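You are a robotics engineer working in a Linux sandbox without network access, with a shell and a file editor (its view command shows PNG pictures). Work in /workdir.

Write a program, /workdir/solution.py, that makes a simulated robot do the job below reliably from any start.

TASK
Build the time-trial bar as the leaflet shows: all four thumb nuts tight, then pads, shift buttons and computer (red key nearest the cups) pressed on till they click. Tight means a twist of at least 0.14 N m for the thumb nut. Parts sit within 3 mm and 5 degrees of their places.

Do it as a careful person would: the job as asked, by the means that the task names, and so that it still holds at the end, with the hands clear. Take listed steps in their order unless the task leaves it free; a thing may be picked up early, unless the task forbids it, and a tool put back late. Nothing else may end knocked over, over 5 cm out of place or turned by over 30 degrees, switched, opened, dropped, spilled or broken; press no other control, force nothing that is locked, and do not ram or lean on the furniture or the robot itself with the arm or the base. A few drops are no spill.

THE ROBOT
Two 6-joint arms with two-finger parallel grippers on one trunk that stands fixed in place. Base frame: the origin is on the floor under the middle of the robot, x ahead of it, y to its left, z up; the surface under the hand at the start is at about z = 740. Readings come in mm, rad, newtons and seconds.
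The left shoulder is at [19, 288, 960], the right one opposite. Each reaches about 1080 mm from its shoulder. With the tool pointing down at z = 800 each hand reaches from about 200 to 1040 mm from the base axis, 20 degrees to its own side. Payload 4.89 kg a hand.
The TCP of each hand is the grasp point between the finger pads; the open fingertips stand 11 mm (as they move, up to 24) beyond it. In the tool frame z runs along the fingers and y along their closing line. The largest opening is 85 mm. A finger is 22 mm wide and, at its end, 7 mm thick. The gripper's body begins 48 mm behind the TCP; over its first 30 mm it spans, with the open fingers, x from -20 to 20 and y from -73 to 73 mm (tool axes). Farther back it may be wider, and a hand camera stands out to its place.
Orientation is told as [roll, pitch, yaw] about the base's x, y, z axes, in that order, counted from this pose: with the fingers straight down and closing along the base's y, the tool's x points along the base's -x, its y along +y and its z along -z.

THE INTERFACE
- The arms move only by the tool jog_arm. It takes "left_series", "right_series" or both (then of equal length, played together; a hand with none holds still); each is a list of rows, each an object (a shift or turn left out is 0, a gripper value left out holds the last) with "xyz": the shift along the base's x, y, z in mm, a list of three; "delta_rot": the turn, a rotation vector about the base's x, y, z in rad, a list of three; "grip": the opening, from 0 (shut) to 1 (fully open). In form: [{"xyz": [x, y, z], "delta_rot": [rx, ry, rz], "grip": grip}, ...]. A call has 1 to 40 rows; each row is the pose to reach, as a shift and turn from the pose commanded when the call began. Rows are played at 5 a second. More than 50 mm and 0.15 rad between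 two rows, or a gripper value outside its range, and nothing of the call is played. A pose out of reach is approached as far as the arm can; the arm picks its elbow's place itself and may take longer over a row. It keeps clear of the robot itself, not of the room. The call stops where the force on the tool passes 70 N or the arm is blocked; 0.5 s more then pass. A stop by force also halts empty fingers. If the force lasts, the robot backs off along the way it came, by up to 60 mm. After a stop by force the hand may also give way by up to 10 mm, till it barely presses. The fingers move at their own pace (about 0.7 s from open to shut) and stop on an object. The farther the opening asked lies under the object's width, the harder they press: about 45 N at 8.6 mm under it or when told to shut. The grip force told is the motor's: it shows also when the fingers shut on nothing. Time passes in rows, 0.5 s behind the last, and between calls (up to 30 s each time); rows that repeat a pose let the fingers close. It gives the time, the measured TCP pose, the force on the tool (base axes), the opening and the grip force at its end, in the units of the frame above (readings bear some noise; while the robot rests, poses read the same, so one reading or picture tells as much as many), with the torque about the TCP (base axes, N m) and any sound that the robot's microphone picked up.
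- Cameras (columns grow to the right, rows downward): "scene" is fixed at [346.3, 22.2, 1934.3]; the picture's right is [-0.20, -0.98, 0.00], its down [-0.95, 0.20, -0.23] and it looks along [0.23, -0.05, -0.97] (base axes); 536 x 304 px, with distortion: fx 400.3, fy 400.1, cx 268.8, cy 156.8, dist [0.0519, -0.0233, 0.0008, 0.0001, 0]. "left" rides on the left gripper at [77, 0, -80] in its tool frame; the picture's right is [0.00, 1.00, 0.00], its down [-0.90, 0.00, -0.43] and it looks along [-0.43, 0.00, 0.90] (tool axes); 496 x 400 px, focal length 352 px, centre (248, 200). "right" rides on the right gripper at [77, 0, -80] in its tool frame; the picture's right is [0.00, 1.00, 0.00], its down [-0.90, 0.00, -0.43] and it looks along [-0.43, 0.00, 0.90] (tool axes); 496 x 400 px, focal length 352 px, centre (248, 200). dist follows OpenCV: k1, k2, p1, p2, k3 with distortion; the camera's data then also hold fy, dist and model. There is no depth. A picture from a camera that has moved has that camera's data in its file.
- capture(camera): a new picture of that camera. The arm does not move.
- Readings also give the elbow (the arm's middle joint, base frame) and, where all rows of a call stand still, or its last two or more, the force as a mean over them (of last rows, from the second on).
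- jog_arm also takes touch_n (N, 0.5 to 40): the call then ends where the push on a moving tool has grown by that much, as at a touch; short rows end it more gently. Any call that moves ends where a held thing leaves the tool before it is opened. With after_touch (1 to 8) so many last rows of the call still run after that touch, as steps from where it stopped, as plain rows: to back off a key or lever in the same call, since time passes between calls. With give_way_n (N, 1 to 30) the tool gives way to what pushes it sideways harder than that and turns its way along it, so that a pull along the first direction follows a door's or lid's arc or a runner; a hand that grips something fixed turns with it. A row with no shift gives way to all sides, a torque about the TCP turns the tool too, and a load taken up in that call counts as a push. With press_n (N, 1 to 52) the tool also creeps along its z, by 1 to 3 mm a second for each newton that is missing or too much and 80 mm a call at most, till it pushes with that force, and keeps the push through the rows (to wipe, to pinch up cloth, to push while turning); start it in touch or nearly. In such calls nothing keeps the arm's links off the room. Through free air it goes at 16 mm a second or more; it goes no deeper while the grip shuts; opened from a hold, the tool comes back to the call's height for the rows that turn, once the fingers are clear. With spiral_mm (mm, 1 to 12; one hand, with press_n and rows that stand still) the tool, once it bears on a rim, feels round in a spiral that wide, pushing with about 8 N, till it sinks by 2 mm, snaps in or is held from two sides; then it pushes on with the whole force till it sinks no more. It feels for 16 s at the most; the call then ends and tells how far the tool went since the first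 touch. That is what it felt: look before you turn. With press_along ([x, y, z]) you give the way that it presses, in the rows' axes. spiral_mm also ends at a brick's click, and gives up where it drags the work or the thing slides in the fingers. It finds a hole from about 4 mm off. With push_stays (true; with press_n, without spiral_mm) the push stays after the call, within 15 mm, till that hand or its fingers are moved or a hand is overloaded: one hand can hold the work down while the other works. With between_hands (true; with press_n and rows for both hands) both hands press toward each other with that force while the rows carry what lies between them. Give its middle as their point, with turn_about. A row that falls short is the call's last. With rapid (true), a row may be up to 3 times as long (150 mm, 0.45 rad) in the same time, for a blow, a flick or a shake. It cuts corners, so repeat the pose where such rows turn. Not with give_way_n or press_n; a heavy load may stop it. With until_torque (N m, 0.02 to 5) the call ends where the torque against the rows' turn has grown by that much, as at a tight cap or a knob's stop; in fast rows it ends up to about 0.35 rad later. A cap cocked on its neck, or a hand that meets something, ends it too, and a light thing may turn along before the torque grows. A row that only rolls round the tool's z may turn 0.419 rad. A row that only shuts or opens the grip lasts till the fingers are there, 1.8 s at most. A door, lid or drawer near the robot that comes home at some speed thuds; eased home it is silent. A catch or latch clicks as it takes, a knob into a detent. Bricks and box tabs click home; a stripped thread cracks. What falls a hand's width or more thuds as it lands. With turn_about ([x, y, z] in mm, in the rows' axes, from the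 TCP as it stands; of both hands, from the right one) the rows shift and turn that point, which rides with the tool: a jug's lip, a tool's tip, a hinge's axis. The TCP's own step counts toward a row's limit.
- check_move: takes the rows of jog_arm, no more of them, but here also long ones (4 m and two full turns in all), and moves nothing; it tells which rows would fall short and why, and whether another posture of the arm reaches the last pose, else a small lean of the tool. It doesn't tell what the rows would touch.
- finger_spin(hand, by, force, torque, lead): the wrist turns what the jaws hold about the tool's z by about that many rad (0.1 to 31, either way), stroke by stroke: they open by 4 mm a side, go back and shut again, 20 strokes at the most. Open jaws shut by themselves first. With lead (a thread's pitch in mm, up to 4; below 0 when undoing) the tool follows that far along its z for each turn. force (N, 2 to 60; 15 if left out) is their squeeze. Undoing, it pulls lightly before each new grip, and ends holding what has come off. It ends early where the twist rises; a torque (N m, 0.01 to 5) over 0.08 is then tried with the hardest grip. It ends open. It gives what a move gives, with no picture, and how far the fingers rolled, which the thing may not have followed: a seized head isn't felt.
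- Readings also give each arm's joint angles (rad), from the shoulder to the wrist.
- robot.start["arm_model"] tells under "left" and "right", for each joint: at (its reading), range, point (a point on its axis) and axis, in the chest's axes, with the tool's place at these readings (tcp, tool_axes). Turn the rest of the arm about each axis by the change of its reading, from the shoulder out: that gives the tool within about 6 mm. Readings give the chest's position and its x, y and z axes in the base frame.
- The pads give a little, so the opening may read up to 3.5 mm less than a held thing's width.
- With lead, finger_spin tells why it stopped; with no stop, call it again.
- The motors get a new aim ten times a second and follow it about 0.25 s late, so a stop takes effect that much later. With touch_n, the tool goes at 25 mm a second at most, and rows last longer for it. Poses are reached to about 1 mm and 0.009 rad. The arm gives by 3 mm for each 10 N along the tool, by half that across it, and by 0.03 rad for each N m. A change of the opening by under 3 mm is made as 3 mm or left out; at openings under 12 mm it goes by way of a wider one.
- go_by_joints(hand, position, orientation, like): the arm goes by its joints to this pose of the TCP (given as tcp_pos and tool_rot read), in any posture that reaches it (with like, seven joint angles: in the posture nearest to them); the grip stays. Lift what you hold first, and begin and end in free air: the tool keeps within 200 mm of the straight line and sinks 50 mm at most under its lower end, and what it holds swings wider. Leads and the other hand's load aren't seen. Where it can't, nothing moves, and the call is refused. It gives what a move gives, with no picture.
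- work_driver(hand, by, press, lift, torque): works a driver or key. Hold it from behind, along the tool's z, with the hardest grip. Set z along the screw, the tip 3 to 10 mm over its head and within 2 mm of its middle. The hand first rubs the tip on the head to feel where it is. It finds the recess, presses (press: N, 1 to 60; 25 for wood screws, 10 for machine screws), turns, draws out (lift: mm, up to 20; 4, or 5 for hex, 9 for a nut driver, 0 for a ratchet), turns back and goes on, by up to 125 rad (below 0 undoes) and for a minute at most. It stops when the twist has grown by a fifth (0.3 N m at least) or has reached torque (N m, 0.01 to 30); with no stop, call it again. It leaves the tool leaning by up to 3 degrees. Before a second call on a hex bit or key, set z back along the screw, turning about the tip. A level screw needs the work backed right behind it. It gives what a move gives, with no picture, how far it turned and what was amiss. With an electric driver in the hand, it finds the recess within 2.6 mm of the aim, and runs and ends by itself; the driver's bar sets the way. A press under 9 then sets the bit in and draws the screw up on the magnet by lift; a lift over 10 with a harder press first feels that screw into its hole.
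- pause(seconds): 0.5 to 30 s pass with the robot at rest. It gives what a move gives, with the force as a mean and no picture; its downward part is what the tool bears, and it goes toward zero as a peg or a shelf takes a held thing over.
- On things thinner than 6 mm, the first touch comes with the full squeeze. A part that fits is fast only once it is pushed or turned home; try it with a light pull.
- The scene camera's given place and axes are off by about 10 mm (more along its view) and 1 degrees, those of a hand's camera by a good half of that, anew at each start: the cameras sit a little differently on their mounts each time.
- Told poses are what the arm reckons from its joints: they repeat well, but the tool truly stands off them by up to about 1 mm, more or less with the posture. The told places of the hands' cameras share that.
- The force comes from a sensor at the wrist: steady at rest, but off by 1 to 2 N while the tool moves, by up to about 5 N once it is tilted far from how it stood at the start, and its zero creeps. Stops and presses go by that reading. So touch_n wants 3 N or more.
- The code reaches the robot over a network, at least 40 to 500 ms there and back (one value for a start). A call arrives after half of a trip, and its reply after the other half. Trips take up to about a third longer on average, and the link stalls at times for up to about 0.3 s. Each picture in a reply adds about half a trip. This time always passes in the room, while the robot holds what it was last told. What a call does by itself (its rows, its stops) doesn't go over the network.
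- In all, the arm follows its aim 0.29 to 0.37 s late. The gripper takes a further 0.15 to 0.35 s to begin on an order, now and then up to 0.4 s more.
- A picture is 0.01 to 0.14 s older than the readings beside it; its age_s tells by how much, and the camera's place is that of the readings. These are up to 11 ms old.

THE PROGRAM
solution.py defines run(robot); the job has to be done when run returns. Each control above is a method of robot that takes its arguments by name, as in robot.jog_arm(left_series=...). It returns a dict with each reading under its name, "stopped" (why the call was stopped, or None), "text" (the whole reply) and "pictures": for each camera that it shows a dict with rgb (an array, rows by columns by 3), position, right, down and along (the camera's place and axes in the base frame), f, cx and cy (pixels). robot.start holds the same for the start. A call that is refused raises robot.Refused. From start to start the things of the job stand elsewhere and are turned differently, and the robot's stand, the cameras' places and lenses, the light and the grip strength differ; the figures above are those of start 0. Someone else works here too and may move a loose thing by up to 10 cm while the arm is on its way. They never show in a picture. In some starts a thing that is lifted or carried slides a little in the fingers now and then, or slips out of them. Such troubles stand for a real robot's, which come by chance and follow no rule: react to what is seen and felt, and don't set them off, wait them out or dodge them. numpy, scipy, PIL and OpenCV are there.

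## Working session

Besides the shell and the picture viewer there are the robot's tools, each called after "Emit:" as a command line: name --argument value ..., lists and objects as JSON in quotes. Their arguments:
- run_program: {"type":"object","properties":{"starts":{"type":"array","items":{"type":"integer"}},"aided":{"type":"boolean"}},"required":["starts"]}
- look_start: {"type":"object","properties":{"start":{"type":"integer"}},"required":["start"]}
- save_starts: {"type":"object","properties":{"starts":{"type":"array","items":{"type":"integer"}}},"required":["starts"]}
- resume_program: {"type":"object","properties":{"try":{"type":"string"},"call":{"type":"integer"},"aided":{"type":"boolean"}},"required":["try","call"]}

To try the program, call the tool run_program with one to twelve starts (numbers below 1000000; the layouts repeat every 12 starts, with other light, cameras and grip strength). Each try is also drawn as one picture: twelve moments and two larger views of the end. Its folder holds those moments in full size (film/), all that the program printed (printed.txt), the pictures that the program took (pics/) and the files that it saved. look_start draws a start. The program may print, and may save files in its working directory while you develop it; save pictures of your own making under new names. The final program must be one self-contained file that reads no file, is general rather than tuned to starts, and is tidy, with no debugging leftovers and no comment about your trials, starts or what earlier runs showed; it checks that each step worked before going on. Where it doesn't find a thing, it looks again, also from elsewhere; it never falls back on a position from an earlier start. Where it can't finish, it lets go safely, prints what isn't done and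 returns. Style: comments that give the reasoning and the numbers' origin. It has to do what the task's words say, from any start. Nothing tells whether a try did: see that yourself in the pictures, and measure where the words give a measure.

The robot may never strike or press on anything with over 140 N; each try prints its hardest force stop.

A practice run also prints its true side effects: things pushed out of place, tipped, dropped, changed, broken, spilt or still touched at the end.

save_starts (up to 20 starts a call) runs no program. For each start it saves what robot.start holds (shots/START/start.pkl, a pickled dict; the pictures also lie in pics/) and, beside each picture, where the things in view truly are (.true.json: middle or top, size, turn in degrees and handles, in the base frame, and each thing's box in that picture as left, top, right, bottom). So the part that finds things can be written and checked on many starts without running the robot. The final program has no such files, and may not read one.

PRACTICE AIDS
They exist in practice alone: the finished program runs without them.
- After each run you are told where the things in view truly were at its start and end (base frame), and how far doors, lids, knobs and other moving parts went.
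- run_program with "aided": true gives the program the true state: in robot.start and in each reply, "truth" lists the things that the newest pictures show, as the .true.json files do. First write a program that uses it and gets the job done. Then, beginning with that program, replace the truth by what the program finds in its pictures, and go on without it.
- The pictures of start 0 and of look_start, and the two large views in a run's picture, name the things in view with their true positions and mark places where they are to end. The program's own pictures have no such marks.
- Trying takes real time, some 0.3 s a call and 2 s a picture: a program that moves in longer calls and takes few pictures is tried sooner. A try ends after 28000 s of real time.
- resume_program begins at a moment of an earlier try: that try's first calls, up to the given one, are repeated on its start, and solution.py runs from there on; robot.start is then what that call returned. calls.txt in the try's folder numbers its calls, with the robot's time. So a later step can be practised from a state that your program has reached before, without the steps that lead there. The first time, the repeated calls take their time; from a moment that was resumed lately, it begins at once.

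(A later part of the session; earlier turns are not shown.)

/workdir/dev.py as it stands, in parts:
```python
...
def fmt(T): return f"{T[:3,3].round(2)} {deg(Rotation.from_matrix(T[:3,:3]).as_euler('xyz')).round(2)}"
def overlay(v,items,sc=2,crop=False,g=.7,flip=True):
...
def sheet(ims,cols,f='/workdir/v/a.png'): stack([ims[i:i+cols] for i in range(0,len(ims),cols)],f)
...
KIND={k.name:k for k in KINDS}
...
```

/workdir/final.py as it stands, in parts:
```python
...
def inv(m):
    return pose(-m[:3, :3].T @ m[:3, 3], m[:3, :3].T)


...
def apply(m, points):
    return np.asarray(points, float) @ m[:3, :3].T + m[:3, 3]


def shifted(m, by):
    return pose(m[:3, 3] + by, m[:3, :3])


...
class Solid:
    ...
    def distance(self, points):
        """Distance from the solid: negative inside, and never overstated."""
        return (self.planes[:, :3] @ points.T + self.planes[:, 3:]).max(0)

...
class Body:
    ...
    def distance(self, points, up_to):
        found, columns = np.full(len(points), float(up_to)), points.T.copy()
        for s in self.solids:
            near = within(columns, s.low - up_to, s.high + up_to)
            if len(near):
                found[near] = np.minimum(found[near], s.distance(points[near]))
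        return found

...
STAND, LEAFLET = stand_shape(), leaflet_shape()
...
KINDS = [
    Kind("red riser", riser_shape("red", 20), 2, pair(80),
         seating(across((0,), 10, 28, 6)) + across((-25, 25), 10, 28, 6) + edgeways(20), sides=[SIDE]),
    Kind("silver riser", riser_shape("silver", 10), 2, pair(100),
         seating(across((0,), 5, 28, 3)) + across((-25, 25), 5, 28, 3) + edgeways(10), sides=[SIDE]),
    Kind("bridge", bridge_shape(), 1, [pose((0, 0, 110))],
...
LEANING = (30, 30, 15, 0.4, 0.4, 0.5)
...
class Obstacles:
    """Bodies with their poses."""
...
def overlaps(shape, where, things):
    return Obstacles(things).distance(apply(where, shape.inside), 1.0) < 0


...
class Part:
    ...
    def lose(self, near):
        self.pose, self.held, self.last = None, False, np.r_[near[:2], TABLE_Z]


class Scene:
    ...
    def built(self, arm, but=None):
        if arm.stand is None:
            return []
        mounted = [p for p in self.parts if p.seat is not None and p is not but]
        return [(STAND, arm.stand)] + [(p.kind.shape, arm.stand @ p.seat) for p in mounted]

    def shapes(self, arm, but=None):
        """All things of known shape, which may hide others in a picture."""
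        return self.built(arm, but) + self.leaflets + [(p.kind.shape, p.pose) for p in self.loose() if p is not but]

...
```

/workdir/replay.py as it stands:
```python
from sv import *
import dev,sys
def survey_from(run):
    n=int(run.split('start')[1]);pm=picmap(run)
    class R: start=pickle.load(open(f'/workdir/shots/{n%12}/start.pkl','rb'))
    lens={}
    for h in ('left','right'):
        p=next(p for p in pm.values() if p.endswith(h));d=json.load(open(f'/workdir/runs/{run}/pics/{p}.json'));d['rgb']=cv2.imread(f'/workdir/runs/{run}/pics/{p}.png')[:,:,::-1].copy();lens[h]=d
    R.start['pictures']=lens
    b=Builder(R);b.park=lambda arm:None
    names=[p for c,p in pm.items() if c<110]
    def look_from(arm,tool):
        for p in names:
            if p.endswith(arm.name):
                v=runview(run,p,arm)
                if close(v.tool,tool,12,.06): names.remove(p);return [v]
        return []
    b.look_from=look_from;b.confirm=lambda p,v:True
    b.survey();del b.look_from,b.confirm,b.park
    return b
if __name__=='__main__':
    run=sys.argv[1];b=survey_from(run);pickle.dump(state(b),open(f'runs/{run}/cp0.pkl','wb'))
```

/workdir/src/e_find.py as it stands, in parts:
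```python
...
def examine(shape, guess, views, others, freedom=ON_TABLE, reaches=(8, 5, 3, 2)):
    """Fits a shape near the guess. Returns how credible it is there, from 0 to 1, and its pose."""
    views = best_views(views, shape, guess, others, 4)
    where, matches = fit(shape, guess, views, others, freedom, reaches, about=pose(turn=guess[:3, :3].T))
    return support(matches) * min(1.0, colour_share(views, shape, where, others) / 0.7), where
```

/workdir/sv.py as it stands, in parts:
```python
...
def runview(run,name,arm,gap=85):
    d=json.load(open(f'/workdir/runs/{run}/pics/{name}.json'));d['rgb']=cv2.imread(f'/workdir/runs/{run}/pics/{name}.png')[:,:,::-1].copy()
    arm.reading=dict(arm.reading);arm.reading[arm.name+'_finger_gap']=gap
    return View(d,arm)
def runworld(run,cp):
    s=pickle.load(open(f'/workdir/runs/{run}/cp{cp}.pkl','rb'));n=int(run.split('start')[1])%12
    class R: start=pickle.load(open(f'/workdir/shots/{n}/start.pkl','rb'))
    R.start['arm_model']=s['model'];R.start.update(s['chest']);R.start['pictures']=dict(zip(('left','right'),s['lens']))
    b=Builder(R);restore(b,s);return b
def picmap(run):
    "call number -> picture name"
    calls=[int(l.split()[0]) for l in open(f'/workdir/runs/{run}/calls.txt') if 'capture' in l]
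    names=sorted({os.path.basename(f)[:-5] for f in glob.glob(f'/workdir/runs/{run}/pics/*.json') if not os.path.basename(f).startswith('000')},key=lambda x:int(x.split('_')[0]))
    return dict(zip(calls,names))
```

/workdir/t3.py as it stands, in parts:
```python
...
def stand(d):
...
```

View /workdir/v/a.png

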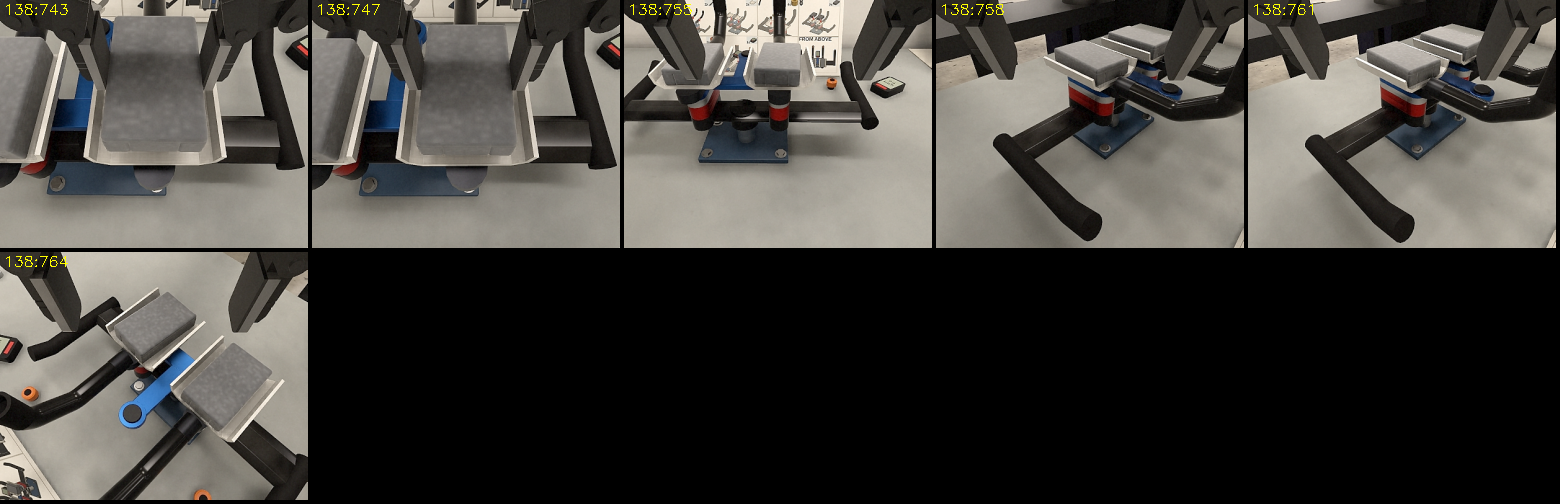

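```bash
cd /workdir && cat src/b_models.py
```

```text
# ---------------------------------------------------------------------------------------------
# The kit. Sizes in mm, measured on the parts. Each part's origin is the middle of its underside
# (between its holes, if it has any); x points forward as the part sits on the bar.
# ---------------------------------------------------------------------------------------------

TABLE_Z = 740.0
STUD_X, STUD_Y, STUD_TOP = 22.0, 55.0, 144.0    # four M6 studs
LEAFLET_WIDTH = 420.0
PUCK_X, SOCKET_X = 92.0, 172.0                  # the computer's mount; an extension's open tip


def holes(z, ys=(0,)):
    return [level(circle(3.3, x, y, 16), z) for x in (-STUD_X, STUD_X) for y in ys]


def stand_shape():
    wing = [(-27, 66), (-13.5, 75.5), (13.5, 75.5), (24.3, 66), (13.5, 56.7), (-13.5, 56.7)]
    solids = [box((-49.7, 49.7), (-69.7, 69.7), (0, 10)), prism(circle(14.2), 10, 43), prism(circle(20), 43, 74.5),
              [(x, y, z) for x, z in wing for y in (-186, 186)]]
    for side in (-1, 1):
        y = 186 * side
        solids += [prism(rounded(84, 28, 14, 0, STUD_Y * side), 60.3, 80),
                   tube((-30, y, 66), (105, y, 66), 12), tube((105, y, 66), (135, y, 80), 12)]
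        for end in (-1, 1):
            solids += [prism(circle(3, STUD_X * end, STUD_Y * side, 16), 80, STUD_TOP),
                       prism(circle(9, 38 * end, 58 * side), 10, 11.5)]
    return Shape("black", solids, spacing=4.0)


def riser_shape(colour, height):
    return Shape(colour, [prism(rounded(84, 28, 14), 0, height)], holes(height) + holes(0))


def bridge_shape():
    solids = [prism(rounded(84, 28, 14, 0, y), 0, 8) for y in (-STUD_Y, STUD_Y)]
    solids += [box((-12.7, 12.7), (-STUD_Y, STUD_Y), (0, 8)), box((0, PUCK_X), (-11.8, 11.8), (0, 8)),
               prism(circle(16, PUCK_X), 0, 8), prism(circle(11, PUCK_X), 8, 12)]
    # Only the black mount tells which side is up.
    marks = holes(8, (-STUD_Y, STUD_Y)) + holes(0, (-STUD_Y, STUD_Y)) + [level(circle(11, PUCK_X), 12)]
    return Shape("blue", solids, marks, back=("blue", level(circle(6, PUCK_X, n=8), 0)))


def extension_shape():
    solids = [prism(rounded(122, 28, 14, 1), 0, 12), tube((50, 0, 11.5), (128, 0, 11.5), 10.7),
              tube((128, 0, 11.5), (168, 0, 39.3), 10.7), prism(circle(11.5, SOCKET_X), 47, 88)]
    return Shape("black", solids, holes(12) + holes(0) + [level(circle(8.6, SOCKET_X), 88)])


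def cup_shape():
    # Pairs of outer and inner (y, z) along the half profile: foot, knee and rim of the wall.
    profile = [[(29.5, 0), (29, 4)], [(39, 7.5), (36.4, 9.6)], [(42, 19.2), (38.9, 19.8)]]
    strips = [[(side * y, z) for side in (-1, 1) for y, z in profile[0]]]
    strips += [[(side * y, z) for y, z in a + b] for side in (-1, 1) for a, b in zip(profile, profile[1:])]
    # The light comes from above, so a cup that stands on its end looks grey.
    return Shape("white", [[(x, y, z) for x in (-45, 45) for y, z in strip] for strip in strips],
                 holes(4) + holes(0), flank="silver")


def nut_shape():
    return Shape("yellow", [prism(circle(10), 0, 12)], [level(circle(3.5, n=16), z) for z in (0, 12)])


def pad_shape():
    # Its edges are rounded and hardly stand out from its shadow. Underneath is a pocket for the nuts.
    return Shape("dark", [np.r_[prism(rounded(88, 54, 3), 1.5, 19), prism(rounded(85, 51, 3), 0, 20.5)]],
                 [level(rounded(70.5, 26.5, 0.5), 0)], tolerance=1.2)


def button_shape():
    head = np.r_[prism(circle(11.6), 9, 20), level(circle(9.7), 22)]
    # The stem is black, and hides all but the rim of a button that stands on its head.
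    return Shape("orange", [prism(circle(8), 0, 9), head], [level(circle(6), 22.3)],
                 back=("orange", prism(circle(10, n=10), 11, 17)))


def computer_shape():
    def patch(x0, x1, y):
        return level(np.array([(x0, -y), (x1, -y), (x1, y), (x0, y)]), 18.2)
    # Only the red key, at the back, tells which way round it lies.
    return Shape("black", [prism(rounded(68, 46, 7.5), 0, 18)], [patch(-17, 29, 18), patch(-29, -22, 13)],
                 face=("red", grid((-26.5, -24.5), (-9, -4.5, 0, 4.5, 9), (18,))))


def leaflet_shape():
    """A board that leans back over a base sheet; the origin is the middle of its lower edge."""
    profile = [(0, 0), (0, 2), (152, 266), (155, 264), (200, 0)]
    corners = [(x, side * LEAFLET_WIDTH / 2, z) for x, z in profile for side in (-1, 1)]
    return Shape("white", [corners], spacing=12.0)


STAND, LEAFLET = stand_shape(), leaflet_shape()


SHUT = 1.2      # empty fingers read under this opening, and the thinnest wall that they take over it


class Hold(NamedTuple):
    """A place to pinch a part, in the part's frame."""
    centre: tuple
    axis: tuple             # the fingers close along it
    width: float
    bite: float             # how far the fingertips reach past the centre
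    seats: bool = False     # whether the part can go onto its seat in this hold

    def fits(self, gap):
        """The pads give, so the opening reads up to 3.5 mm under the width."""
        return max(self.width - 4, SHUT) < gap < self.width + 2.5


def across(xs, z, width, bite, y=0.0):
    """Holds across a part that runs along x, the best first."""
    return [Hold((x, y, z), (0, 1, 0), width, bite) for x in xs]


def around(x, z, width, bite):
    """Holds on a round part."""
    return [Hold((x, 0, z), heading(a), width, bite) for a in range(90, 270, 30)]


def edgeways(thickness):
    """The hold on a flat part that has come to stand on its edge."""
    return [Hold((0, 0, thickness / 2), (0, 0, 1), thickness, 0)]


def aslant(z, width):
    """Holds from corner to corner of a round part that lies on its side."""
    return [Hold((0, 0, z), (0, 0.68, side * 0.733), width, 0) for side in (1, -1)]


def seating(holds):
    return [hold._replace(seats=True) for hold in holds]


def cup_holds(xs):
    """A cup is as wide as the open hand, so it is taken by one wall, which leans out by 14.4 degrees."""
    return [Hold((x, side * 39.1, 15), unit((0, side, -0.257)), 3, 4) for x in xs for side in (1, -1)]


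@dataclasses.dataclass(eq=False)
class Kind:
    """One sort of part. Seats and heights are in the stand's frame."""
    name: str
    shape: Shape
    symmetry: int               # in how many turns about its z it looks alike
    seats: list
    holds: list
    fastening: str = "stack"
    entry: float = STUD_TOP     # the height of its underside where it meets studs, socket or rim
    proud: float = 3.0          # how far over its seat it may stop, once it is in, under a light push
    lean: float = 0.25          # rad that the fingers may lean as they seat it
    sides: tuple = ()           # the other sides that it may come to lie on when it is dropped

    def __post_init__(self):
        self.skin = self.shape.skin(5.0)
        self.radius = norm(self.shape.corners[:, :2]).max()
        self.hover = max(self.entry, STUD_TOP) + 22
        self.hull = Solid(self.shape.corners).planes
        self.rests = [np.eye(4)] + [self.lying(self.settled(side)) for side in self.sides]

    def settled(self, down):
        """The face of its hull that it comes to lie on: the one that a plumb line from its middle meets."""
        middle = np.r_[self.shape.inside.mean(0), 1]
        return self.hull[np.argmax(self.hull[:, :3] @ down / -(self.hull @ middle)), :3]

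    def lying(self, down):
        """Its pose on the plane z = 0 with this direction of its own pointing down."""
        axis = np.cross(down, (0, 0, -1)) if norm(down[:2]) > 1e-3 else (0, 1, 0)
        turned = pose(turn=np.arccos(np.clip(-down[2], -1, 1)) * unit(axis))
        return shifted(turned, (0, 0, -apply(turned, self.shape.corners)[:, 2].min()))

    def flank(self, way):
        """Of the sides between top and underside that it can stand on, the one that faces most this way; or None."""
        sides = [sign * side for side in self.sides for sign in (1, -1) if not side[2]]
        return unit(way * (1, 1, 0)) if self.symmetry == ROUND else max(sides, key=way.dot, default=None)

    def slants(self):
        """Its poses with one end on the plane z = 0 and the other propped up; none for the round parts."""
        downs = [-(pose(turn=np.radians(tilt) * heading(way)) @ rest)[2, :3] for rest in self.rests
                 for tilt in (14, 28, 44) for way in range(0, 360, 90)]
        return list(map(self.lying, downs)) if self.symmetry < ROUND else []

    def yaws(self, rest):
        """The turns about the vertical at which it looks different, in steps that move its far end by 5 mm."""
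        symmetry = self.symmetry if abs(rest[2, 2]) > 0.99 else 1
        return np.arange(0, 2 * np.pi / symmetry, min(0.13, 5 / self.radius)) if symmetry < ROUND else [0]

    def alike(self, where):
        return [where @ flat(0, 0, 0, 2 * np.pi * k / self.symmetry) for k in range(self.symmetry)]


def pair(z, x=0.0):
    return [pose((x, STUD_Y, z)), pose((x, -STUD_Y, z))]


ROUND = 12              # the symmetry given to round parts
END, SIDE, TOP = np.eye(3)
TUBE_HOLDS = across((80, 112), 11.5, 21.4, 7)       # on the level length of an extension's tube

# In the order of the leaflet's steps. Each seat lies on top of the part before.
KINDS = [
    Kind("red riser", riser_shape("red", 20), 2, pair(80),
         seating(across((0,), 10, 28, 6)) + across((-25, 25), 10, 28, 6) + edgeways(20), sides=[SIDE]),
    Kind("silver riser", riser_shape("silver", 10), 2, pair(100),
         seating(across((0,), 5, 28, 3)) + across((-25, 25), 5, 28, 3) + edgeways(10), sides=[SIDE]),
    Kind("bridge", bridge_shape(), 1, [pose((0, 0, 110))],
         seating(across((30, 45), 4, 23.6, 2.5)) + across((60,), 4, 23.6, 2.5) + around(PUCK_X, 4, 32, 2.5)[:1]
         + [hold for y in (-STUD_Y, STUD_Y) for hold in across((28, -28), 4, 28, 2.5, y)], sides=[TOP]),
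    Kind("extension", extension_shape(), 1, pair(118),
         seating(across((38,), 6, 28, 3.5)) + TUBE_HOLDS + across((5, -30), 6, 28, 3.5) + around(SOCKET_X, 70, 23, 10),
         proud=4, sides=[SIDE, -SIDE, TOP]),
    # Upside down, a cup's walls slope inwards, so that the wide open hand just goes over both.
    Kind("cup", cup_shape(), 2, pair(130),
         seating(cup_holds((0,))) + cup_holds((-28, 28)) + across((0,), 12.5, 81, 0), sides=[END, TOP]),
    # A nut drops 4.5 mm onto its stud before the thread takes, and is spun about the tool's axis.
    Kind("thumb nut", nut_shape(), ROUND, pair(134, -STUD_X) + pair(134, STUD_X),
         seating(around(0, 7, 20, 3.5)) + edgeways(12) + aslant(6, 22.4),
         "screw", proud=8, lean=0, sides=[END]),
    Kind("pad", pad_shape(), 2, pair(134),
         seating(across((0,), 15, 53.6, 4)) + across((-25, 25), 12, 53.6, 6) + edgeways(20.5),
         "click", entry=150, proud=7, sides=[SIDE, END, TOP]),
    # The extensions' tips may be out of reach for upright fingers.
    Kind("shift button", button_shape(), ROUND, pair(197, SOCKET_X),
         seating(around(0, 15, 23.2, 4)) + edgeways(22) + aslant(11.7, 28),
         "click", entry=206, proud=6, lean=0.65, sides=[END, TOP]),
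    Kind("computer", computer_shape(), 1, [pose((PUCK_X, 0, 118))],
         seating(across((0,), 11, 46, 5)) + across((-15, 15), 11, 46, 5) + edgeways(18)
         + [Hold((0, 0, 9), END, 68, 3)],
         "click", entry=122, proud=5, sides=[SIDE, END, TOP])]


# ---------------------------------------------------------------------------------------------
# The hand, in the tool frame
# ---------------------------------------------------------------------------------------------

FULL_GAP = 85.0
DOWN = np.diag([-1.0, 1, -1])                   # the tool's axes at roll = pitch = yaw = 0
CAMERA_MOUNT = pose((76.9, 0, -80.3), unit([(0, 1, 0), (-0.9028, 0, -0.43), (-0.43, 0, 0.9028)]).T)


def tip_reach(gap):
    """How far the fingertips stand beyond the TCP: they swing on 57.5 mm links, from 11 to 24 mm."""
    return np.sqrt(57.5 ** 2 - (gap / 2 - 5.5) ** 2) - 33


def finger_solids(gap):
    """Pad, back and linkage of both fingers."""
    g, t, s = gap / 2, tip_reach(gap), gap / FULL_GAP
    pieces = [(11, [(g, t), (g + 7, t), (g, t - 38), (g + 7, t - 38)]),
              (8, [(g + 7, t - 5), (g + 11.5, t - 8), (g + 14, t - 38), (g + 7, t - 38)]),
              (19, [(g, t - 38), (g + 14, t - 38), (g + 28, t - 42), (g + 32, t - 50),
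                    (65 + 8 * s, -58 - 22 * s), (58 + 8 * s, -70 - 22 * s), (8, -75), (8, -62)])]
    return [[(x, side * y, z) for x in (-half, half) for y, z in outline]
            for side in (-1, 1) for half, outline in pieces]


BODY_SOLIDS = [
    # The palm, the round housing up to the wrist, the cable box and plug on its back, the camera.
    np.r_[box((-16, 16), (-18, 18), (-47,)), box((-16, 16), (-43, 43), (-80,)), box((-16, 16), (-38, 38), (-100,))],
    prism(circle(39, n=12), -300, -95),
    np.r_[box((-54, -30), (-15, 15), (-122, -84)), box((-47, -30), (-6, 6), (-175,))],
    [(x, y, z) for y in (-16, 16) for x, z in ((86, -78), (98, -103), (70, -115), (58, -92), (36, -125), (36, -112))]]
```

```bash
cd /workdir && ls runs/052_start138 | head; time python3 replay.py 052_start138 | tail -30; sed -n 738,790p runs/052_start138/calls.txt | cut -c1-220; cat dev.py
```

```text
calls.txt
film
film.png
pics
printed.txt
solution.py
stand right [698.62 -84.84 740.03] [ 0.01  0.05 -0.03] [-0.04 -0.93 -9.4 ] [ 0.23  0.2  -0.33] 0.92
stand left [700.55 -84.02 739.95] [ 0.05 -0.05 -0.02] [-0.99 -5.23 -2.19] [-0.29  0.37  0.11] 0.89
room [-360. -795.] [432.5 600. ] 3
  found red riser 0.78 [682.55 335.21 740.11] [ -0.06  -0.02 172.29]
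  found red riser 0.74 [ 712.25 -504.51  740.53] [ 0.03 -0.01 91.7 ]
  found computer 0.67 [ 872.75 -388.95  740.55] [  0.01   0.04 -58.28]
  found shift button 0.67 [791.97  46.09 740.1 ] [ 0.03 -0.01 12.97]
  found bridge 0.66 [802.51 -97.31 739.62] [ 0.03  0.49 -0.42]
  found cup 0.66 [ 686.8  -387.86  740.24] [-0.07  0.05 81.88]
  found silver riser 0.65 [ 514.19 -333.76  741.11] [ -0.01  -0.02 162.61]
  found cup 0.62 [774.92 436.91 740.01] [ -0.18  -0.03 131.1 ]
  found extension 0.61 [665.05 115.46 740.29] [-0.02 -0.04 23.09]
  found silver riser 0.59 [506.56 147.73 740.19] [  0.01  -0.   126.97]
  found thumb nut 0.59 [628.57 -13.28 740.16] [-0.01 -0.    6.18]
  found shift button 0.58 [ 880.54 -261.09  740.37] [-0.02 -0.02 -9.02]
  found extension 0.57 [ 654.84 -258.55  740.63] [  0.01   0.01 -11.68]
  found pad 0.53 [ 795.21 -495.97  739.99] [ 0.01 -0.02 76.12]
  found thumb nut 0.50 [507.64 -23.   740.22] [-0.    0.   -0.18]
  found thumb nut 0.49 [ 484.78 -420.34  740.82] [ 0.   -0.    0.83]
  found thumb nut 0.46 [ 631.8  -174.1   740.19] [-0.    0.01  1.51]
  found pad 0.46 [959.27 274.66 739.42] [-0.05 -0.02 99.4 ]
738 1866.0 s jog_arm
739 1866.2 s check_move
740 1870.1 s jog_arm
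741 1870.3 s capture
742 1871.8 s jog_arm
743 1872.0 s capture
744 1873.4 s jog_arm
745 1874.7 s jog_arm
746 1876.0 s jog_arm
747 1876.2 s capture
748 1877.3 s jog_arm
749 1878.4 s jog_arm
750 1878.6 s check_move
751 1880.7 s jog_arm
752 1881.0 s check_move
753 1883.1 s jog_arm
754 1885.1 s jog_arm
755 1885.3 s capture
756 1885.8 s check_move
757 1890.3 s jog_arm
758 1890.5 s capture
759 1891.0 s check_move
760 1892.1 s jog_arm
761 1892.3 s capture
762 1892.8 s check_move
763 1901.5 s jog_arm
764 1901.7 s capture
765 1932.0 s check_move
766 1934.3 s jog_arm
767 1934.5 s capture
768 1935.0 s check_move
769 1942.9 s jog_arm
770 1943.1 s capture
771 1973.5 s check_move
772 1978.5 s jog_arm
773 1978.8 s check_move
774 1980.2 s jog_arm
775 1984.5 s jog_arm
776 1984.7 s capture
777 1985.4 s check_move
778 1990.9 s jog_arm
779 1991.1 s capture
780 2013.5 s check_move
781 2017.4 s jog_arm
782 2017.7 s capture
783 2018.0 s check_move
784 2021.3 s jog_arm
785 2021.5 s capture
786 2021.9 s check_move
787 2024.5 s jog_arm
788 2024.8 s capture
789 2025.1 s check_move
790 2028.5 s jog_arm
import pickle,time,glob,os
for _f in sorted(glob.glob('/workdir/src/*.py')): exec(compile(open(_f).read(),_f,'exec'))
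np.set_printoptions(precision=2,suppress=True,linewidth=160)
rad=np.radians;deg=np.degrees
def fmt(T): return f"{T[:3,3].round(2)} {deg(Rotation.from_matrix(T[:3,:3]).as_euler('xyz')).round(2)}"
def overlay(v,items,sc=2,crop=False,g=.7,flip=True):
    im=cv2.resize((255*(v.rgb[:,:,::-1]/255.)**g).astype(np.uint8),None,fx=sc,fy=sc,interpolation=cv2.INTER_CUBIC);al=[]
    for sh,T in items:
        idx,_=sh.edges_seen(apply(inv(T),v.camera[:3,3]));uv=(v.project(apply(T,sh.points[idx]))+.5)*sc-.5;al.append(uv)
        for a in uv:
            if abs(a).max()<1e4: cv2.circle(im,(int(a[0]*8),int(a[1]*8)),6,(0,255,0),-1,cv2.LINE_AA,3)
    if crop:
        uv=np.vstack(al);lo=np.maximum(uv.min(0)-30,0).astype(int);hi=(uv.max(0)+30).astype(int);im=im[lo[1]:hi[1],lo[0]:hi[0]]
    return np.ascontiguousarray(im[::-1,::-1]) if flip else im
def stack(rows,f='/workdir/v/a.png'):
    R=[]
    for r in rows:
        H=max(i.shape[0] for i in r);R.append(np.hstack([cv2.copyMakeBorder(i,0,H-i.shape[0],0,4,0) for i in r]))
    W=max(i.shape[1] for i in R);cv2.imwrite(f,np.vstack([cv2.copyMakeBorder(i,0,4,0,W-i.shape[1],0) for i in R]))
def sheet(ims,cols,f='/workdir/v/a.png'): stack([ims[i:i+cols] for i in range(0,len(ims),cols)],f)
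def truth_pose(t):
    kind={'tall red riser':'red riser','short silver riser':'silver riser','blue bridge':'bridge','bar extension':'extension','white arm cup':'cup','thumb nut':'thumb nut','grey arm pad':'pad','orange shift button':'shift button','bike computer':'computer'}.get(t['name'])
    if kind is None: return None,None
    T=flat(*t['centre'][:2],740,rad(t['yaw']+90))@pose(({'bridge':-33,'extension':-62}.get(kind,0),0,0))
    return kind,T
def toolat(x,y,z,yaw=0,pitch=0): return pose((x,y,z),Rotation.from_euler('xyz',(0,-pitch,yaw)).as_matrix()@DOWN)
class FakeArm:
    def __init__(s): s.gap=85;s.camera_error=np.eye(4);s.offset=np.zeros(3)

KIND={k.name:k for k in KINDS}
SHAPES={k.name:k.shape for k in KINDS}

_T0=time.time();_R=[None]
class Rec:
    def __init__(s,r): s.r=r;s.start=r.start;s.n=0;s.Refused=r.Refused;s.t=0;_R[0]=s
    def __getattr__(s,k):
        def f(**kw):
            s.n+=1;o=getattr(s.r,k)(**kw);s.t=o.get('time',s.t);s.last=o;return o
        return f
def _f(x):
    if isinstance(x,np.ndarray) and x.shape==(4,4): return fmt(x)
    if isinstance(x,(float,np.floating)): return f'{x:.2f}'
    if isinstance(x,Hold): return f'hold{np.round(x.centre).tolist()}'
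    if isinstance(x,tuple): return ' '.join(map(_f,x))
    return str(x)[:110]
def note(*a):
    line=(f'[{_R[0].n} {_R[0].t:.0f}s] ' if _R[0] else '')+' '.join(map(_f,a))
    if _R[0]: open('log.txt','a').write(line+'\n')
    else: print(line)
def keep(view,items,tag):
    if _R[0]: cv2.imwrite(f'k{_R[0].n:04d}_{tag}.jpg',overlay(view,items,sc=1.5))
def state(b):
    sc=b.scene
    return dict(model=b.arms[0].robot.start['arm_model'],chest={k:b.arms[0].robot.start[k] for k in('chest position','chest axes')},lens=[a.lens for a in b.arms],stand=[a.stand for a in b.arms],err=[a.camera_error for a in b.arms],bias=[a.tcp_bias for a in b.arms],offset=[a.offset for a in b.arms],
      parts=[(p.pose,None if p.seat is None else [i for i,s in enumerate(p.kind.seats) if s is p.seat][0],p.last) for p in sc.parts],leaflets=[T for _,T in sc.leaflets],walls=[b.corners for b,_ in sc.walls],clutter=[b.corners for b,_ in sc.clutter],low=sc.low,high=sc.high,
      fell=[p.fell for p in sc.parts],handled=[p.handled for p in sc.parts],parked={a.name:[s.corners for s in bd.solids] for a,(bd,_) in sc.parked.items()},busy=b.busy and b.busy.name)
def checkpoint(b):
    import resource;note("  rss",resource.getrusage(0).ru_maxrss//1024)
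    if _R[0]: pickle.dump(state(b),open(f'cp{_R[0].n}.pkl','wb'))
def restore(b,s):
    sc=b.scene;I=np.eye(4)
    for a,S,e in zip(b.arms,s['stand'],s['err']): a.stand=S;a.camera_error=e
    for a,e in zip(b.arms,s.get('offset',())): a.offset=e
    for a,e in zip(b.arms,s.get('bias',())): a.tcp_bias=e;a.aim=a.tool
    for p,(T,i,last) in zip(sc.parts,s['parts']): p.pose=T;p.seat=None if i is None else p.kind.seats[i];p.last=last
    for key in('fell','handled'):
        for p,v in zip(sc.parts,s.get(key,())): setattr(p,key,v)
    sc.leaflets=[(LEAFLET,T) for T in s['leaflets']];sc.walls=[(Body([np.where((c<500)&(np.ptp(c[:,1])<1500)&(np.arange(3)==0),-2000,c)]),I) for c in s['walls']];sc.clutter=[(Body([c]),I) for c in s['clutter']];sc.low=s['low'];sc.high=s['high']
    for a in b.arms:
        if a.name in s.get('parked',{}): sc.parked[a]=(Body(s['parked'][a.name]),I)
        if s.get('busy')==a.name: b.busy=a
def resumed(robot,f):
    s=pickle.load(open(f,'rb'))
    if 'hunt' in f: s=dict(s[0],fell=s[1],handled=s[1]);f=f.replace('hunt','cp')
    r=Rec(robot);r.start=dict(robot.start);r.start['arm_model']=s['model'];r.start.update(s['chest']);r.start['pictures']=dict(zip(('left','right'),s['lens']));r.n=int(f.split('cp')[-1][:-4])
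    return r,s
def main(robot):
    if 'left' in (robot.start.get('pictures') or {}) and 'scene' in robot.start['pictures']: return run(Rec(robot))
    r,s=resumed(robot,'/workdir/'+open('/workdir/resume.txt').read().strip())
    def survey(b): restore(b,s)
    Builder.survey=survey
    run(r)
real	0m21.264s
user	0m21.821s
sys	0m3.116s
```

```bash
cd /workdir && cat src/c_vision.py
```

```text
# ---------------------------------------------------------------------------------------------
# Seeing: shapes are fitted to the edges in pictures
# ---------------------------------------------------------------------------------------------

# Hue and its tolerance in degrees; brightness against the table's. Gloss and shade shift both a lot.
HUES = {"red": (0, 9), "orange": (20, 9), "yellow": (46, 11), "blue": (214, 14)}
GREYS = {"black": (0, 0.5), "dark": (0.35, 0.92), "silver": (0.3, 9), "white": (1.0, 9)}


def ramp(value, zero, one):
    return np.clip((value - zero) / (one - zero), 0, 1)


def grey_levels(change, light):
    """A small change of light in the picture's own levels, so that dark edges count as they do for the eye."""
    return 116 * change / (np.maximum(light.mean(-1), 0) + 0.003) ** 0.55


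def to_bytes(image):
    """Values from 0 to 1 as bytes, which take a quarter of the memory."""
    return (255 * image + 0.5).astype(np.uint8)


@functools.cache
def fingers(gap):
    return Body(finger_solids(gap))


class Sight:
    """What a hand camera has in view from one tool pose. It follows the arm's latest calibration."""

    def __init__(self, arm, tool, gap):
        self.arm, self.gap = arm, gap
        self.told = shifted(tool, -arm.offset)
        self.focal = arm.lens["f"]
        self.centre = np.array([arm.lens["cx"], arm.lens["cy"]]) - 0.5
        self.size = np.array(np.shape(arm.lens["rgb"])[1::-1])

    @property
    def tool(self):
        return shifted(self.told, self.arm.offset)

    @property
    def fingers(self):
        return fingers(round(self.gap)), self.tool

    @property
    def camera(self):
        return self.tool @ CAMERA_MOUNT @ self.arm.camera_error

    def project(self, points):
        """Pixels of points in the base frame; far off the picture for points behind the camera."""
        q = apply(inv(self.camera), points)
        return self.focal * q[..., :2] / np.maximum(q[..., 2:], 1e-2) + self.centre

    def shows(self, points, others=(), grow=1.0):
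        """Which points lie in the picture, hidden neither by the fingers nor by the other things."""
        pixels = self.project(points)
        seen = np.all((pixels > 3) & (pixels < self.size - 4), axis=1)
        for shape, where in (self.fingers, *others):
            if seen.any():
                back = inv(where)
                seen[seen] = ~shape.hides(apply(back, points[seen]), apply(back, self.camera[:3, 3]), grow)
        return seen

    def share(self, shape, where, others):
        """How much of the shape is in the picture and not hidden by other things."""
        return self.shows(apply(where, shape.points[::1 + len(shape.points) // 40]), others).mean()


class View(Sight):
    """One picture of a hand camera."""

    def __init__(self, picture, arm):
        axes = Rotation.from_matrix(np.array([picture["right"], picture["down"], picture["along"]]).T)
        super().__init__(arm, pose(picture["position"] + arm.offset, axes.as_matrix()) @ inv(CAMERA_MOUNT), arm.gap)
        self.rgb = np.asarray(picture["rgb"])
        # Blur acts on light, not on stored values: only in linear light does an edge keep its place.
        self.light = cv2.GaussianBlur((self.rgb.astype(np.float32) / 255) ** 2.2, (0, 0), 0.6)
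        # Most of a picture is smooth, so its median contrast is the grain; edges are judged against that.
        rows = self.light[::4]
        self.grain = max(1.0, np.median(grey_levels(norm(rows[:, 2:] - rows[:, :-2]) / 2, rows[:, 1:-1])))
        self.tints = {}

    def clear_of(self, things):
        """A mask of the pixels that show neither the fingers nor any of these things."""
        mask = np.ones(self.rgb.shape[:2], np.uint8)
        for shape, where in (self.fingers, *things):
            to_camera = inv(self.camera) @ where
            for solid in shape.solids:
                q = apply(to_camera, solid.corners)
                if (q[:, 2] > 5).any():
                    pixels = self.focal * q[:, :2] / np.maximum(q[:, 2:], 5) + self.centre
                    cv2.fillConvexPoly(mask, cv2.convexHull(pixels.round().astype(np.int32)), 0)
        return cv2.erode(mask, np.ones((7, 7)), borderValue=0)

    def tone(self):
        """The picture with the grey of the table, which fills most of it, scaled to 1."""
        image = self.light ** (1 / 2.2)
        pixels = image[160::2, ::2].reshape(-1, 3)      # below the fingers
        value = pixels.mean(1)
        return image / np.maximum(np.median(pixels[value >= 0.6 * np.percentile(value, 80)], axis=0), 0.05)

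    def tint(self, colour):
        """How well each pixel has this colour, from 0 to 1."""
        if colour not in self.tints:
            hue, saturation, value = cv2.split(cv2.cvtColor(self.tone, cv2.COLOR_RGB2HSV))
            if colour in HUES:
                middle, half_width = HUES[colour]
                off = abs((hue - middle + 180) % 360 - 180)
                tint = ramp(off, half_width + 6, half_width) * ramp(saturation, 0.2, 0.35) * ramp(value, 0.1, 0.2)
            elif colour in GREYS:
                low, high = GREYS[colour]
                tint = (ramp(value, low - 0.12, low) * ramp(value, high + 0.12, high)
                        * ramp(saturation * value, 0.25, 0.15))
            else:
                tint = self.bare()
            self.tints[colour] = to_bytes(tint)
        return self.tints[colour] / np.float32(255)

    def bare(self):
        """A mask of the pixels that show bare table: wide smooth patches of its grey, and shade."""
        image = cv2.GaussianBlur(np.log(self.tone + 0.15), (0, 0), 1.0)
        slope = sum(cv2.Sobel(image, -1, *order, scale=1 / 8) ** 2 for order in ((0, 1), (1, 0))).mean(2) ** 0.5
        value = self.tone.mean(2)
        smooth = (slope < 0.025) & (value > 0.3) & (np.ptp(self.tone, axis=2) < 0.2)
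        labels, count = ndimage.label(ndimage.binary_erosion(smooth, border_value=1))
        wide = (np.bincount(labels.ravel()) > 500) & (ndimage.mean(value, labels, np.arange(count + 1)) < 1.19)
        return ndimage.binary_dilation((labels > 0) & (wide[labels] | (value < 0.8)), iterations=2)

    def sample(self, image, pixels):
        pixels = np.clip(pixels, -5, 5000).astype(np.float32)
        return cv2.remap(image, pixels[..., 0], pixels[..., 1], cv2.INTER_CUBIC, borderMode=cv2.BORDER_REPLICATE)


class EdgeMatch:
    """A shape's visible edge points in one view, each with the picture's edge next to it."""

    def __init__(self, view, shape, where, others, reach):
        self.view = view
        index, outline = shape.edges_seen(apply(inv(where), view.camera[:3, 3]))
        seen = view.shows(apply(where, shape.points[index]), others)
        index, self.outline = index[seen], outline[seen]
        self.points, self.is_mark = shape.points[index], shape.is_mark[index]
        self.count = len(index)
        if not self.count:
            return
        pixels = view.project(apply(where, self.points))
        step = view.project(apply(where, self.points + 0.1 * shape.tangents[index])) - pixels
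        self.normals = unit(step[:, ::-1] * [-1, 1])
        self.length = 10 * norm(step) * shape.lengths[index]                # in pixels
        distance = norm(apply(where, self.points) - view.camera[:3, 3])
        self.tolerance = np.maximum(1.3, shape.tolerance * view.focal / distance)
        offsets = np.arange(-reach - 1.5, reach + 1.51, 0.5)
        # Three profiles side by side even out the grain.
        aside = unit(step) * np.clip(self.length / 3, 0.7, 1.5)[:, None]
        profile = sum(view.sample(view.light, (pixels + k * aside)[:, None] + offsets[:, None] * self.normals[:, None])
                      for k in (-1, 0, 1)) / 3
        rise = profile[:, 2:] - profile[:, :-2]
        slope, offsets = norm(rise), offsets[2:-2]
        contrast = grey_levels(slope, profile[:, 1:-1])[:, 1:-1] / view.grain
        peaks = (slope[:, 1:-1] >= slope[:, 2:]) & (slope[:, 1:-1] > slope[:, :-2])
        merit = peaks * np.minimum(contrast, 20) * np.exp(-0.7 * (offsets / reach) ** 2)
        rows, k = np.arange(self.count), merit.argmax(1)
        a, b, c = (slope[rows, k + i] for i in range(3))
        self.offset = offsets[k] + np.clip(0.25 * (a - c) / np.minimum(a - 2 * b + c, -1e-9), -0.25, 0.25)
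        self.found = pixels + self.offset[:, None] * self.normals
        # Grain alone makes peaks of up to three times its median.
        self.strength = ramp(contrast[rows, k], 2.5, 7) * peaks[rows, k]
        self.polarity = np.sign(rise[rows, k + 1].sum(1))

    def linearised(self, where, about):
        """Misses along the normals, and their change with a small move of the shape and of the camera."""
        to_camera = inv(self.view.camera) @ where
        q = apply(to_camera, self.points)
        miss = np.einsum("ij,ij->i", self.view.project(apply(where, self.points)) - self.found, self.normals)
        by_q = np.c_[self.normals, -np.einsum("ij,ij->i", self.normals, q[:, :2]) / q[:, 2]]
        by_q *= self.view.focal / q[:, 2:]
        by_point = by_q @ (to_camera @ about)[:3, :3]
        by_turn = np.cross(apply(inv(about), self.points), by_point)
        return miss, np.c_[by_point, by_turn], -np.c_[by_q, np.cross(q, by_q)]


# How far a pose on the table may differ from its guess, along and about x, y, z (mm, rad).
ON_TABLE = (30, 30, 0.7, 0.003, 0.003, 0.5)
LEANING = (30, 30, 15, 0.4, 0.4, 0.5)
VIEW_NOISE = 0.5        # px: the told pose of each single view is off by about that
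EDGE_NOISE = 1.0        # px for 3 px of edge; above their scatter, since neighbours err together


def fit(shape, guess, views, others=(), freedom=ON_TABLE, reaches=(6, 3, 2, 1.5), about=np.eye(4), calibrate=False):
    """The pose near the guess at which the shape's edges lie best on those of the pictures.

    The freedom counts along and about the axes of about, a pose in the shape's frame.
    With calibrate, the error of the camera's mount is solved for too. Returns the pose and the
    edge matches of the last round.
    """
    where, matches = guess, []
    for reach in reaches:
        matches = [m for m in (EdgeMatch(v, shape, where, others, reach) for v in views) if m.count]
        if not matches:
            break
        # Unknowns: pose (6), camera mount (6), a shift of all edges to their dark side, a shift per view.
        blocks = []
        for i, m in enumerate(matches):
            miss, by_pose, by_camera = m.linearised(where, about)
            by_view = np.zeros((m.count, 2 * len(matches)))
            by_view[:, 2 * i:2 * i + 2] = m.normals
            weight = m.strength * np.minimum(m.length / 3, 1.5) / EDGE_NOISE ** 2
            blocks.append(np.c_[miss, weight, by_pose, by_camera, m.polarity, by_view])
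        table = np.vstack(blocks)
        miss, weight, jacobian = table[:, 0], table[:, 1], table[:, 2:]
        spread = np.r_[freedom, np.array([10, 10, 10, 0.02, 0.02, 0.02]) * (1 if calibrate else 1e-6), 0.3,
                       np.full(2 * len(matches), VIEW_NOISE / 4 if len(matches) > 1 else 1e-4)]
        so_far = inv(guess @ about) @ where @ about
        drift = np.zeros(len(spread))
        drift[:6] = np.r_[so_far[:3, 3], turn_between(np.eye(4), so_far)]
        x = np.zeros(len(spread))
        for _ in range(6):
            w = weight / (1 + ((miss + jacobian @ x) / (reach / 3)) ** 2)
            x = -np.linalg.solve(jacobian.T @ (jacobian * w[:, None]) + np.diag(spread ** -2.0),
                                 jacobian.T @ (w * miss) + drift / spread ** 2)
        where = squared(where @ about @ pose(x[:3], x[3:6]) @ inv(about))
        if calibrate:
            views[0].arm.camera_error = views[0].arm.camera_error @ pose(x[6:9], x[9:12])
    return where, matches


def support(matches):
    """The share of the visible outline and marks that has an edge of the picture on it."""
    hit = total = 0.0
    for m in matches:
        length = m.length * (m.outline | m.is_mark)
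        hit += (length * m.strength * (abs(m.offset) < m.tolerance)).sum()
        total += length.sum()
    return hit / max(total, 20.0)
```

```bash
cd /workdir && cat src/e_find.py | sed -n 1,80p; cat > t103.py <<'EOF'
from sv import *
import dev
run='052_start138';pm=picmap(run);b=runworld(run,0);K=KIND['pad'];sc=b.scene
for k in KINDS[:6]:
    for p,s in zip([p for p in sc.parts if p.kind is k],k.seats): p.pose=None;p.seat=s
pads=[p for p in sc.parts if p.kind is K];pads[0].pose=None;pads[0].seat=K.seats[0]
part=pads[1];part.lose(np.array([700,-140.]));part.fell=part.handled=True
views=[runview(run,pm[c],b.arms[0 if 'left' in pm[c] else 1]) for c in (755,758,761,764)]
arm=views[-1].arm;known=sc.shapes(arm,part);ims=[]
for z in (0,3,6):
    bel,w=examine(K.shape,shifted(arm.stand@K.seats[1],(0,0,z)),views,known,LEANING)
    print(bel,fmt(inv(arm.stand@K.seats[1])@w),overlaps(K.shape,w,sc.built(arm)),Obstacles(sc.built(arm)).distance(apply(w,K.shape.inside),1.0),Obstacles(known).distance(apply(w,K.skin),10))
sheet([overlay(v,[(K.shape,w)],sc=1) for v in views],4)
for k in KINDS:
    th=[(STAND,np.eye(4))]+[(j.shape,s) for j in KINDS[:KINDS.index(k)] for s in j.seats]
    print(k.name,[(round(Obstacles(th).distance(apply(shifted(k.seats[0],(0,0,z)),k.shape.inside),1.0),1),round(Obstacles(th).distance(apply(shifted(k.seats[0],(0,0,z)),k.skin),10),1)) for z in (0,3,6,12)])
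EOF
python3 t103.py
```

```text
# ---------------------------------------------------------------------------------------------
# Finding: pictures are laid onto level planes, where a shape's outline is slid over them
# ---------------------------------------------------------------------------------------------

CELL, LEVEL, DIRECTIONS = 2.5, 5.0, 8       # mm across, mm in height, bins of edge direction


def pattern(shape, rest=np.eye(4)):
    """Rows (x, y, z, direction) along the shape's outline and marks from above, and points of its colour."""
    corners = apply(rest, shape.corners)
    eye = apply(inv(rest), np.r_[corners[:, :2].mean(0), 5000])
    index, is_outline = shape.edges_seen(eye)
    tangents = shape.tangents[index] @ rest[:3, :3].T
    keep = (is_outline | shape.is_mark[index]) & (abs(tangents[:, 2]) < 0.9)
    edges = np.c_[apply(rest, shape.points[index]), np.arctan2(tangents[:, 1], tangents[:, 0])][keep]
    chance = shape.lengths[index][keep]
    some = np.random.default_rng(0).choice(len(edges), min(60, len(edges)), replace=False, p=chance / chance.sum())
    colour, painted = shape.paint(rest)
    return edges[some], {colour: apply(rest, painted[:20])}


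def leaflet_corner(side):
    """The pattern of one lower corner of a leaflet, which is seldom in view as a whole."""
    along, y = np.arange(0.0, 160, 10), side * LEAFLET_WIDTH / 2
    bottom = [(0, y - side * t, 0, np.pi / 2) for t in along]
    upright = [(0.57 * z, y, z, 0) for z in along // 40 * 20]
    paper = np.array([(0.57 * z, y - side * (t + 10), z) for z in (10, 40) for t in along])
    # The bare table beside it tells the corner from the printed frames.
    return np.array(bottom + upright), {"white": paper, "bare": grid((10, 30), y + side * np.array([15, 30]), (0,))}


class TableMap:
    """What several views show together of a rectangle of the table and of the space above it."""

    def __init__(self, views, known, low, high):
        self.low = np.array(low, float)
        self.size = tuple(np.ceil((np.array(high) - low) / CELL).astype(int))
        self.views = [(view, view.clear_of(known)) for view in views]
        self.cache = {}

    def layers(self, height):
        """For each view: a function that lays an image onto this level, where it is seen, and how far off."""
        cells = np.array([[0, CELL, self.low[0]], [CELL, 0, self.low[1]], [0, 0, TABLE_Z + height], [0, 0, 1]])
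        rows, columns = (i.astype(np.float32) for i in np.ogrid[:self.size[0], :self.size[1]])
        for view, clear in self.views:
            to_camera = (inv(view.camera) @ cells)[:3]
            lens = np.array([[view.focal, 0, view.centre[0]], [0, view.focal, view.centre[1]], [0, 0, 1]])
            lay = functools.partial(cv2.warpPerspective, M=lens @ to_camera, dsize=self.size[::-1],
                                    flags=cv2.INTER_LINEAR | cv2.WARP_INVERSE_MAP)
            a, b, c = to_camera[2].astype(np.float32)
            depth = a * columns + b * rows + c
            seen = lay(clear.astype(np.float32)) * (depth > 20)
            if seen.any():
                yield view, lay, seen, depth

    def mean(self, height, feature, channels=()):
        """A feature's mean over the views; near ones count more, as they show more."""
        total, weights = np.zeros(channels + self.size, np.float32), np.full(self.size, 0.02, np.float32)
        for view, lay, seen, depth in self.layers(height):
            weight = seen / np.maximum(depth / 300, 1) ** 3
            total += weight * feature(view, lay)
            weights += weight
        return total / weights

    def edges(self, height):
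        """For each direction, how clearly the views agree on an edge that runs that way."""
        def doubled_angle(view, lay):
            image = lay(np.log(view.tone + 0.15))
            dx, dy = (cv2.Sobel(image, -1, *order, scale=1 / 8) for order in ((0, 1), (1, 0)))
            add = np.ones((1, 3), np.float32)
            a, b = cv2.transform(dy * dy - dx * dx, add), cv2.transform(-2 * dx * dy, add)
            return np.array([a, b]) / (np.hypot(a, b) + 0.003)    # half weight at 3 % a cell: above soft shadows
        if height not in self.cache:
            a, b = self.mean(height, doubled_angle, (2,))
            angles = 2 * np.pi * np.arange(DIRECTIONS, dtype=np.float32) / DIRECTIONS
            self.cache[height] = [to_bytes(cv2.GaussianBlur(np.maximum(a * np.cos(t) + b * np.sin(t), 0), (0, 0), 0.6))
                                  for t in angles]
        return self.cache[height]
0.8320126566428111 [ 0.35 -0.3   1.42] [-0.85 -0.22 -4.12] True -4.169233769784569 -1.53560500004951
0.8266907070256313 [ 0.35 -0.29  1.45] [-0.76 -0.21 -4.11] True -4.143196168503096 -1.546920614744375
0.8040179747027972 [ 0.4  -0.25  1.49] [-0.54 -0.25 -4.18] True -4.082099537365366 -1.600917724774149
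red riser [(np.float64(-2.4), np.float64(-1.0)), (np.float64(-2.4), np.float64(-1.0)), (np.float64(-2.4), np.float64(-1.0)), (np.float64(-2.4), np.float64(-1.0))]
silver riser [(np.float64(0.5), np.float64(-1.0)), (np.float64(0.5), np.float64(-1.0)), (np.float64(0.5), np.float64(-1.0)), (np.float64(0.5), np.float64(-1.0))]
bridge [(np.float64(0.0), np.float64(-1.6)), (np.float64(0.0), np.float64(-1.6)), (np.float64(0.0), np.float64(-1.6)), (np.float64(0.0), np.float64(-1.6))]
extension [(1.0, np.float64(-2.0)), (1.0, np.float64(-2.0)), (1.0, np.float64(-2.0)), (1.0, np.float64(-2.0))]
cup [(1.0, np.float64(-1.4)), (1.0, np.float64(-1.4)), (1.0, np.float64(-1.4)), (1.0, np.float64(-1.4))]
thumb nut [(np.float64(-0.6), np.float64(-2.9)), (np.float64(-0.3), np.float64(-2.9)), (np.float64(-0.3), np.float64(-2.9)), (1.0, np.float64(2.0))]
pad [(np.float64(-5.6), np.float64(-2.2)), (np.float64(-3.5), np.float64(-3.0)), (np.float64(-1.8), np.float64(-6.0)), (1.0, np.float64(0.0))]
shift button [(np.float64(-6.3), np.float64(-9.0)), (np.float64(-3.3), np.float64(-6.0)), (np.float64(-0.3), np.float64(-3.0)), (1.0, np.float64(3.0))]
computer [(np.float64(0.9), np.float64(0.0)), (1.0, np.float64(-1.0)), (1.0, np.float64(2.0)), (1.0, np.float64(8.0))]
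```

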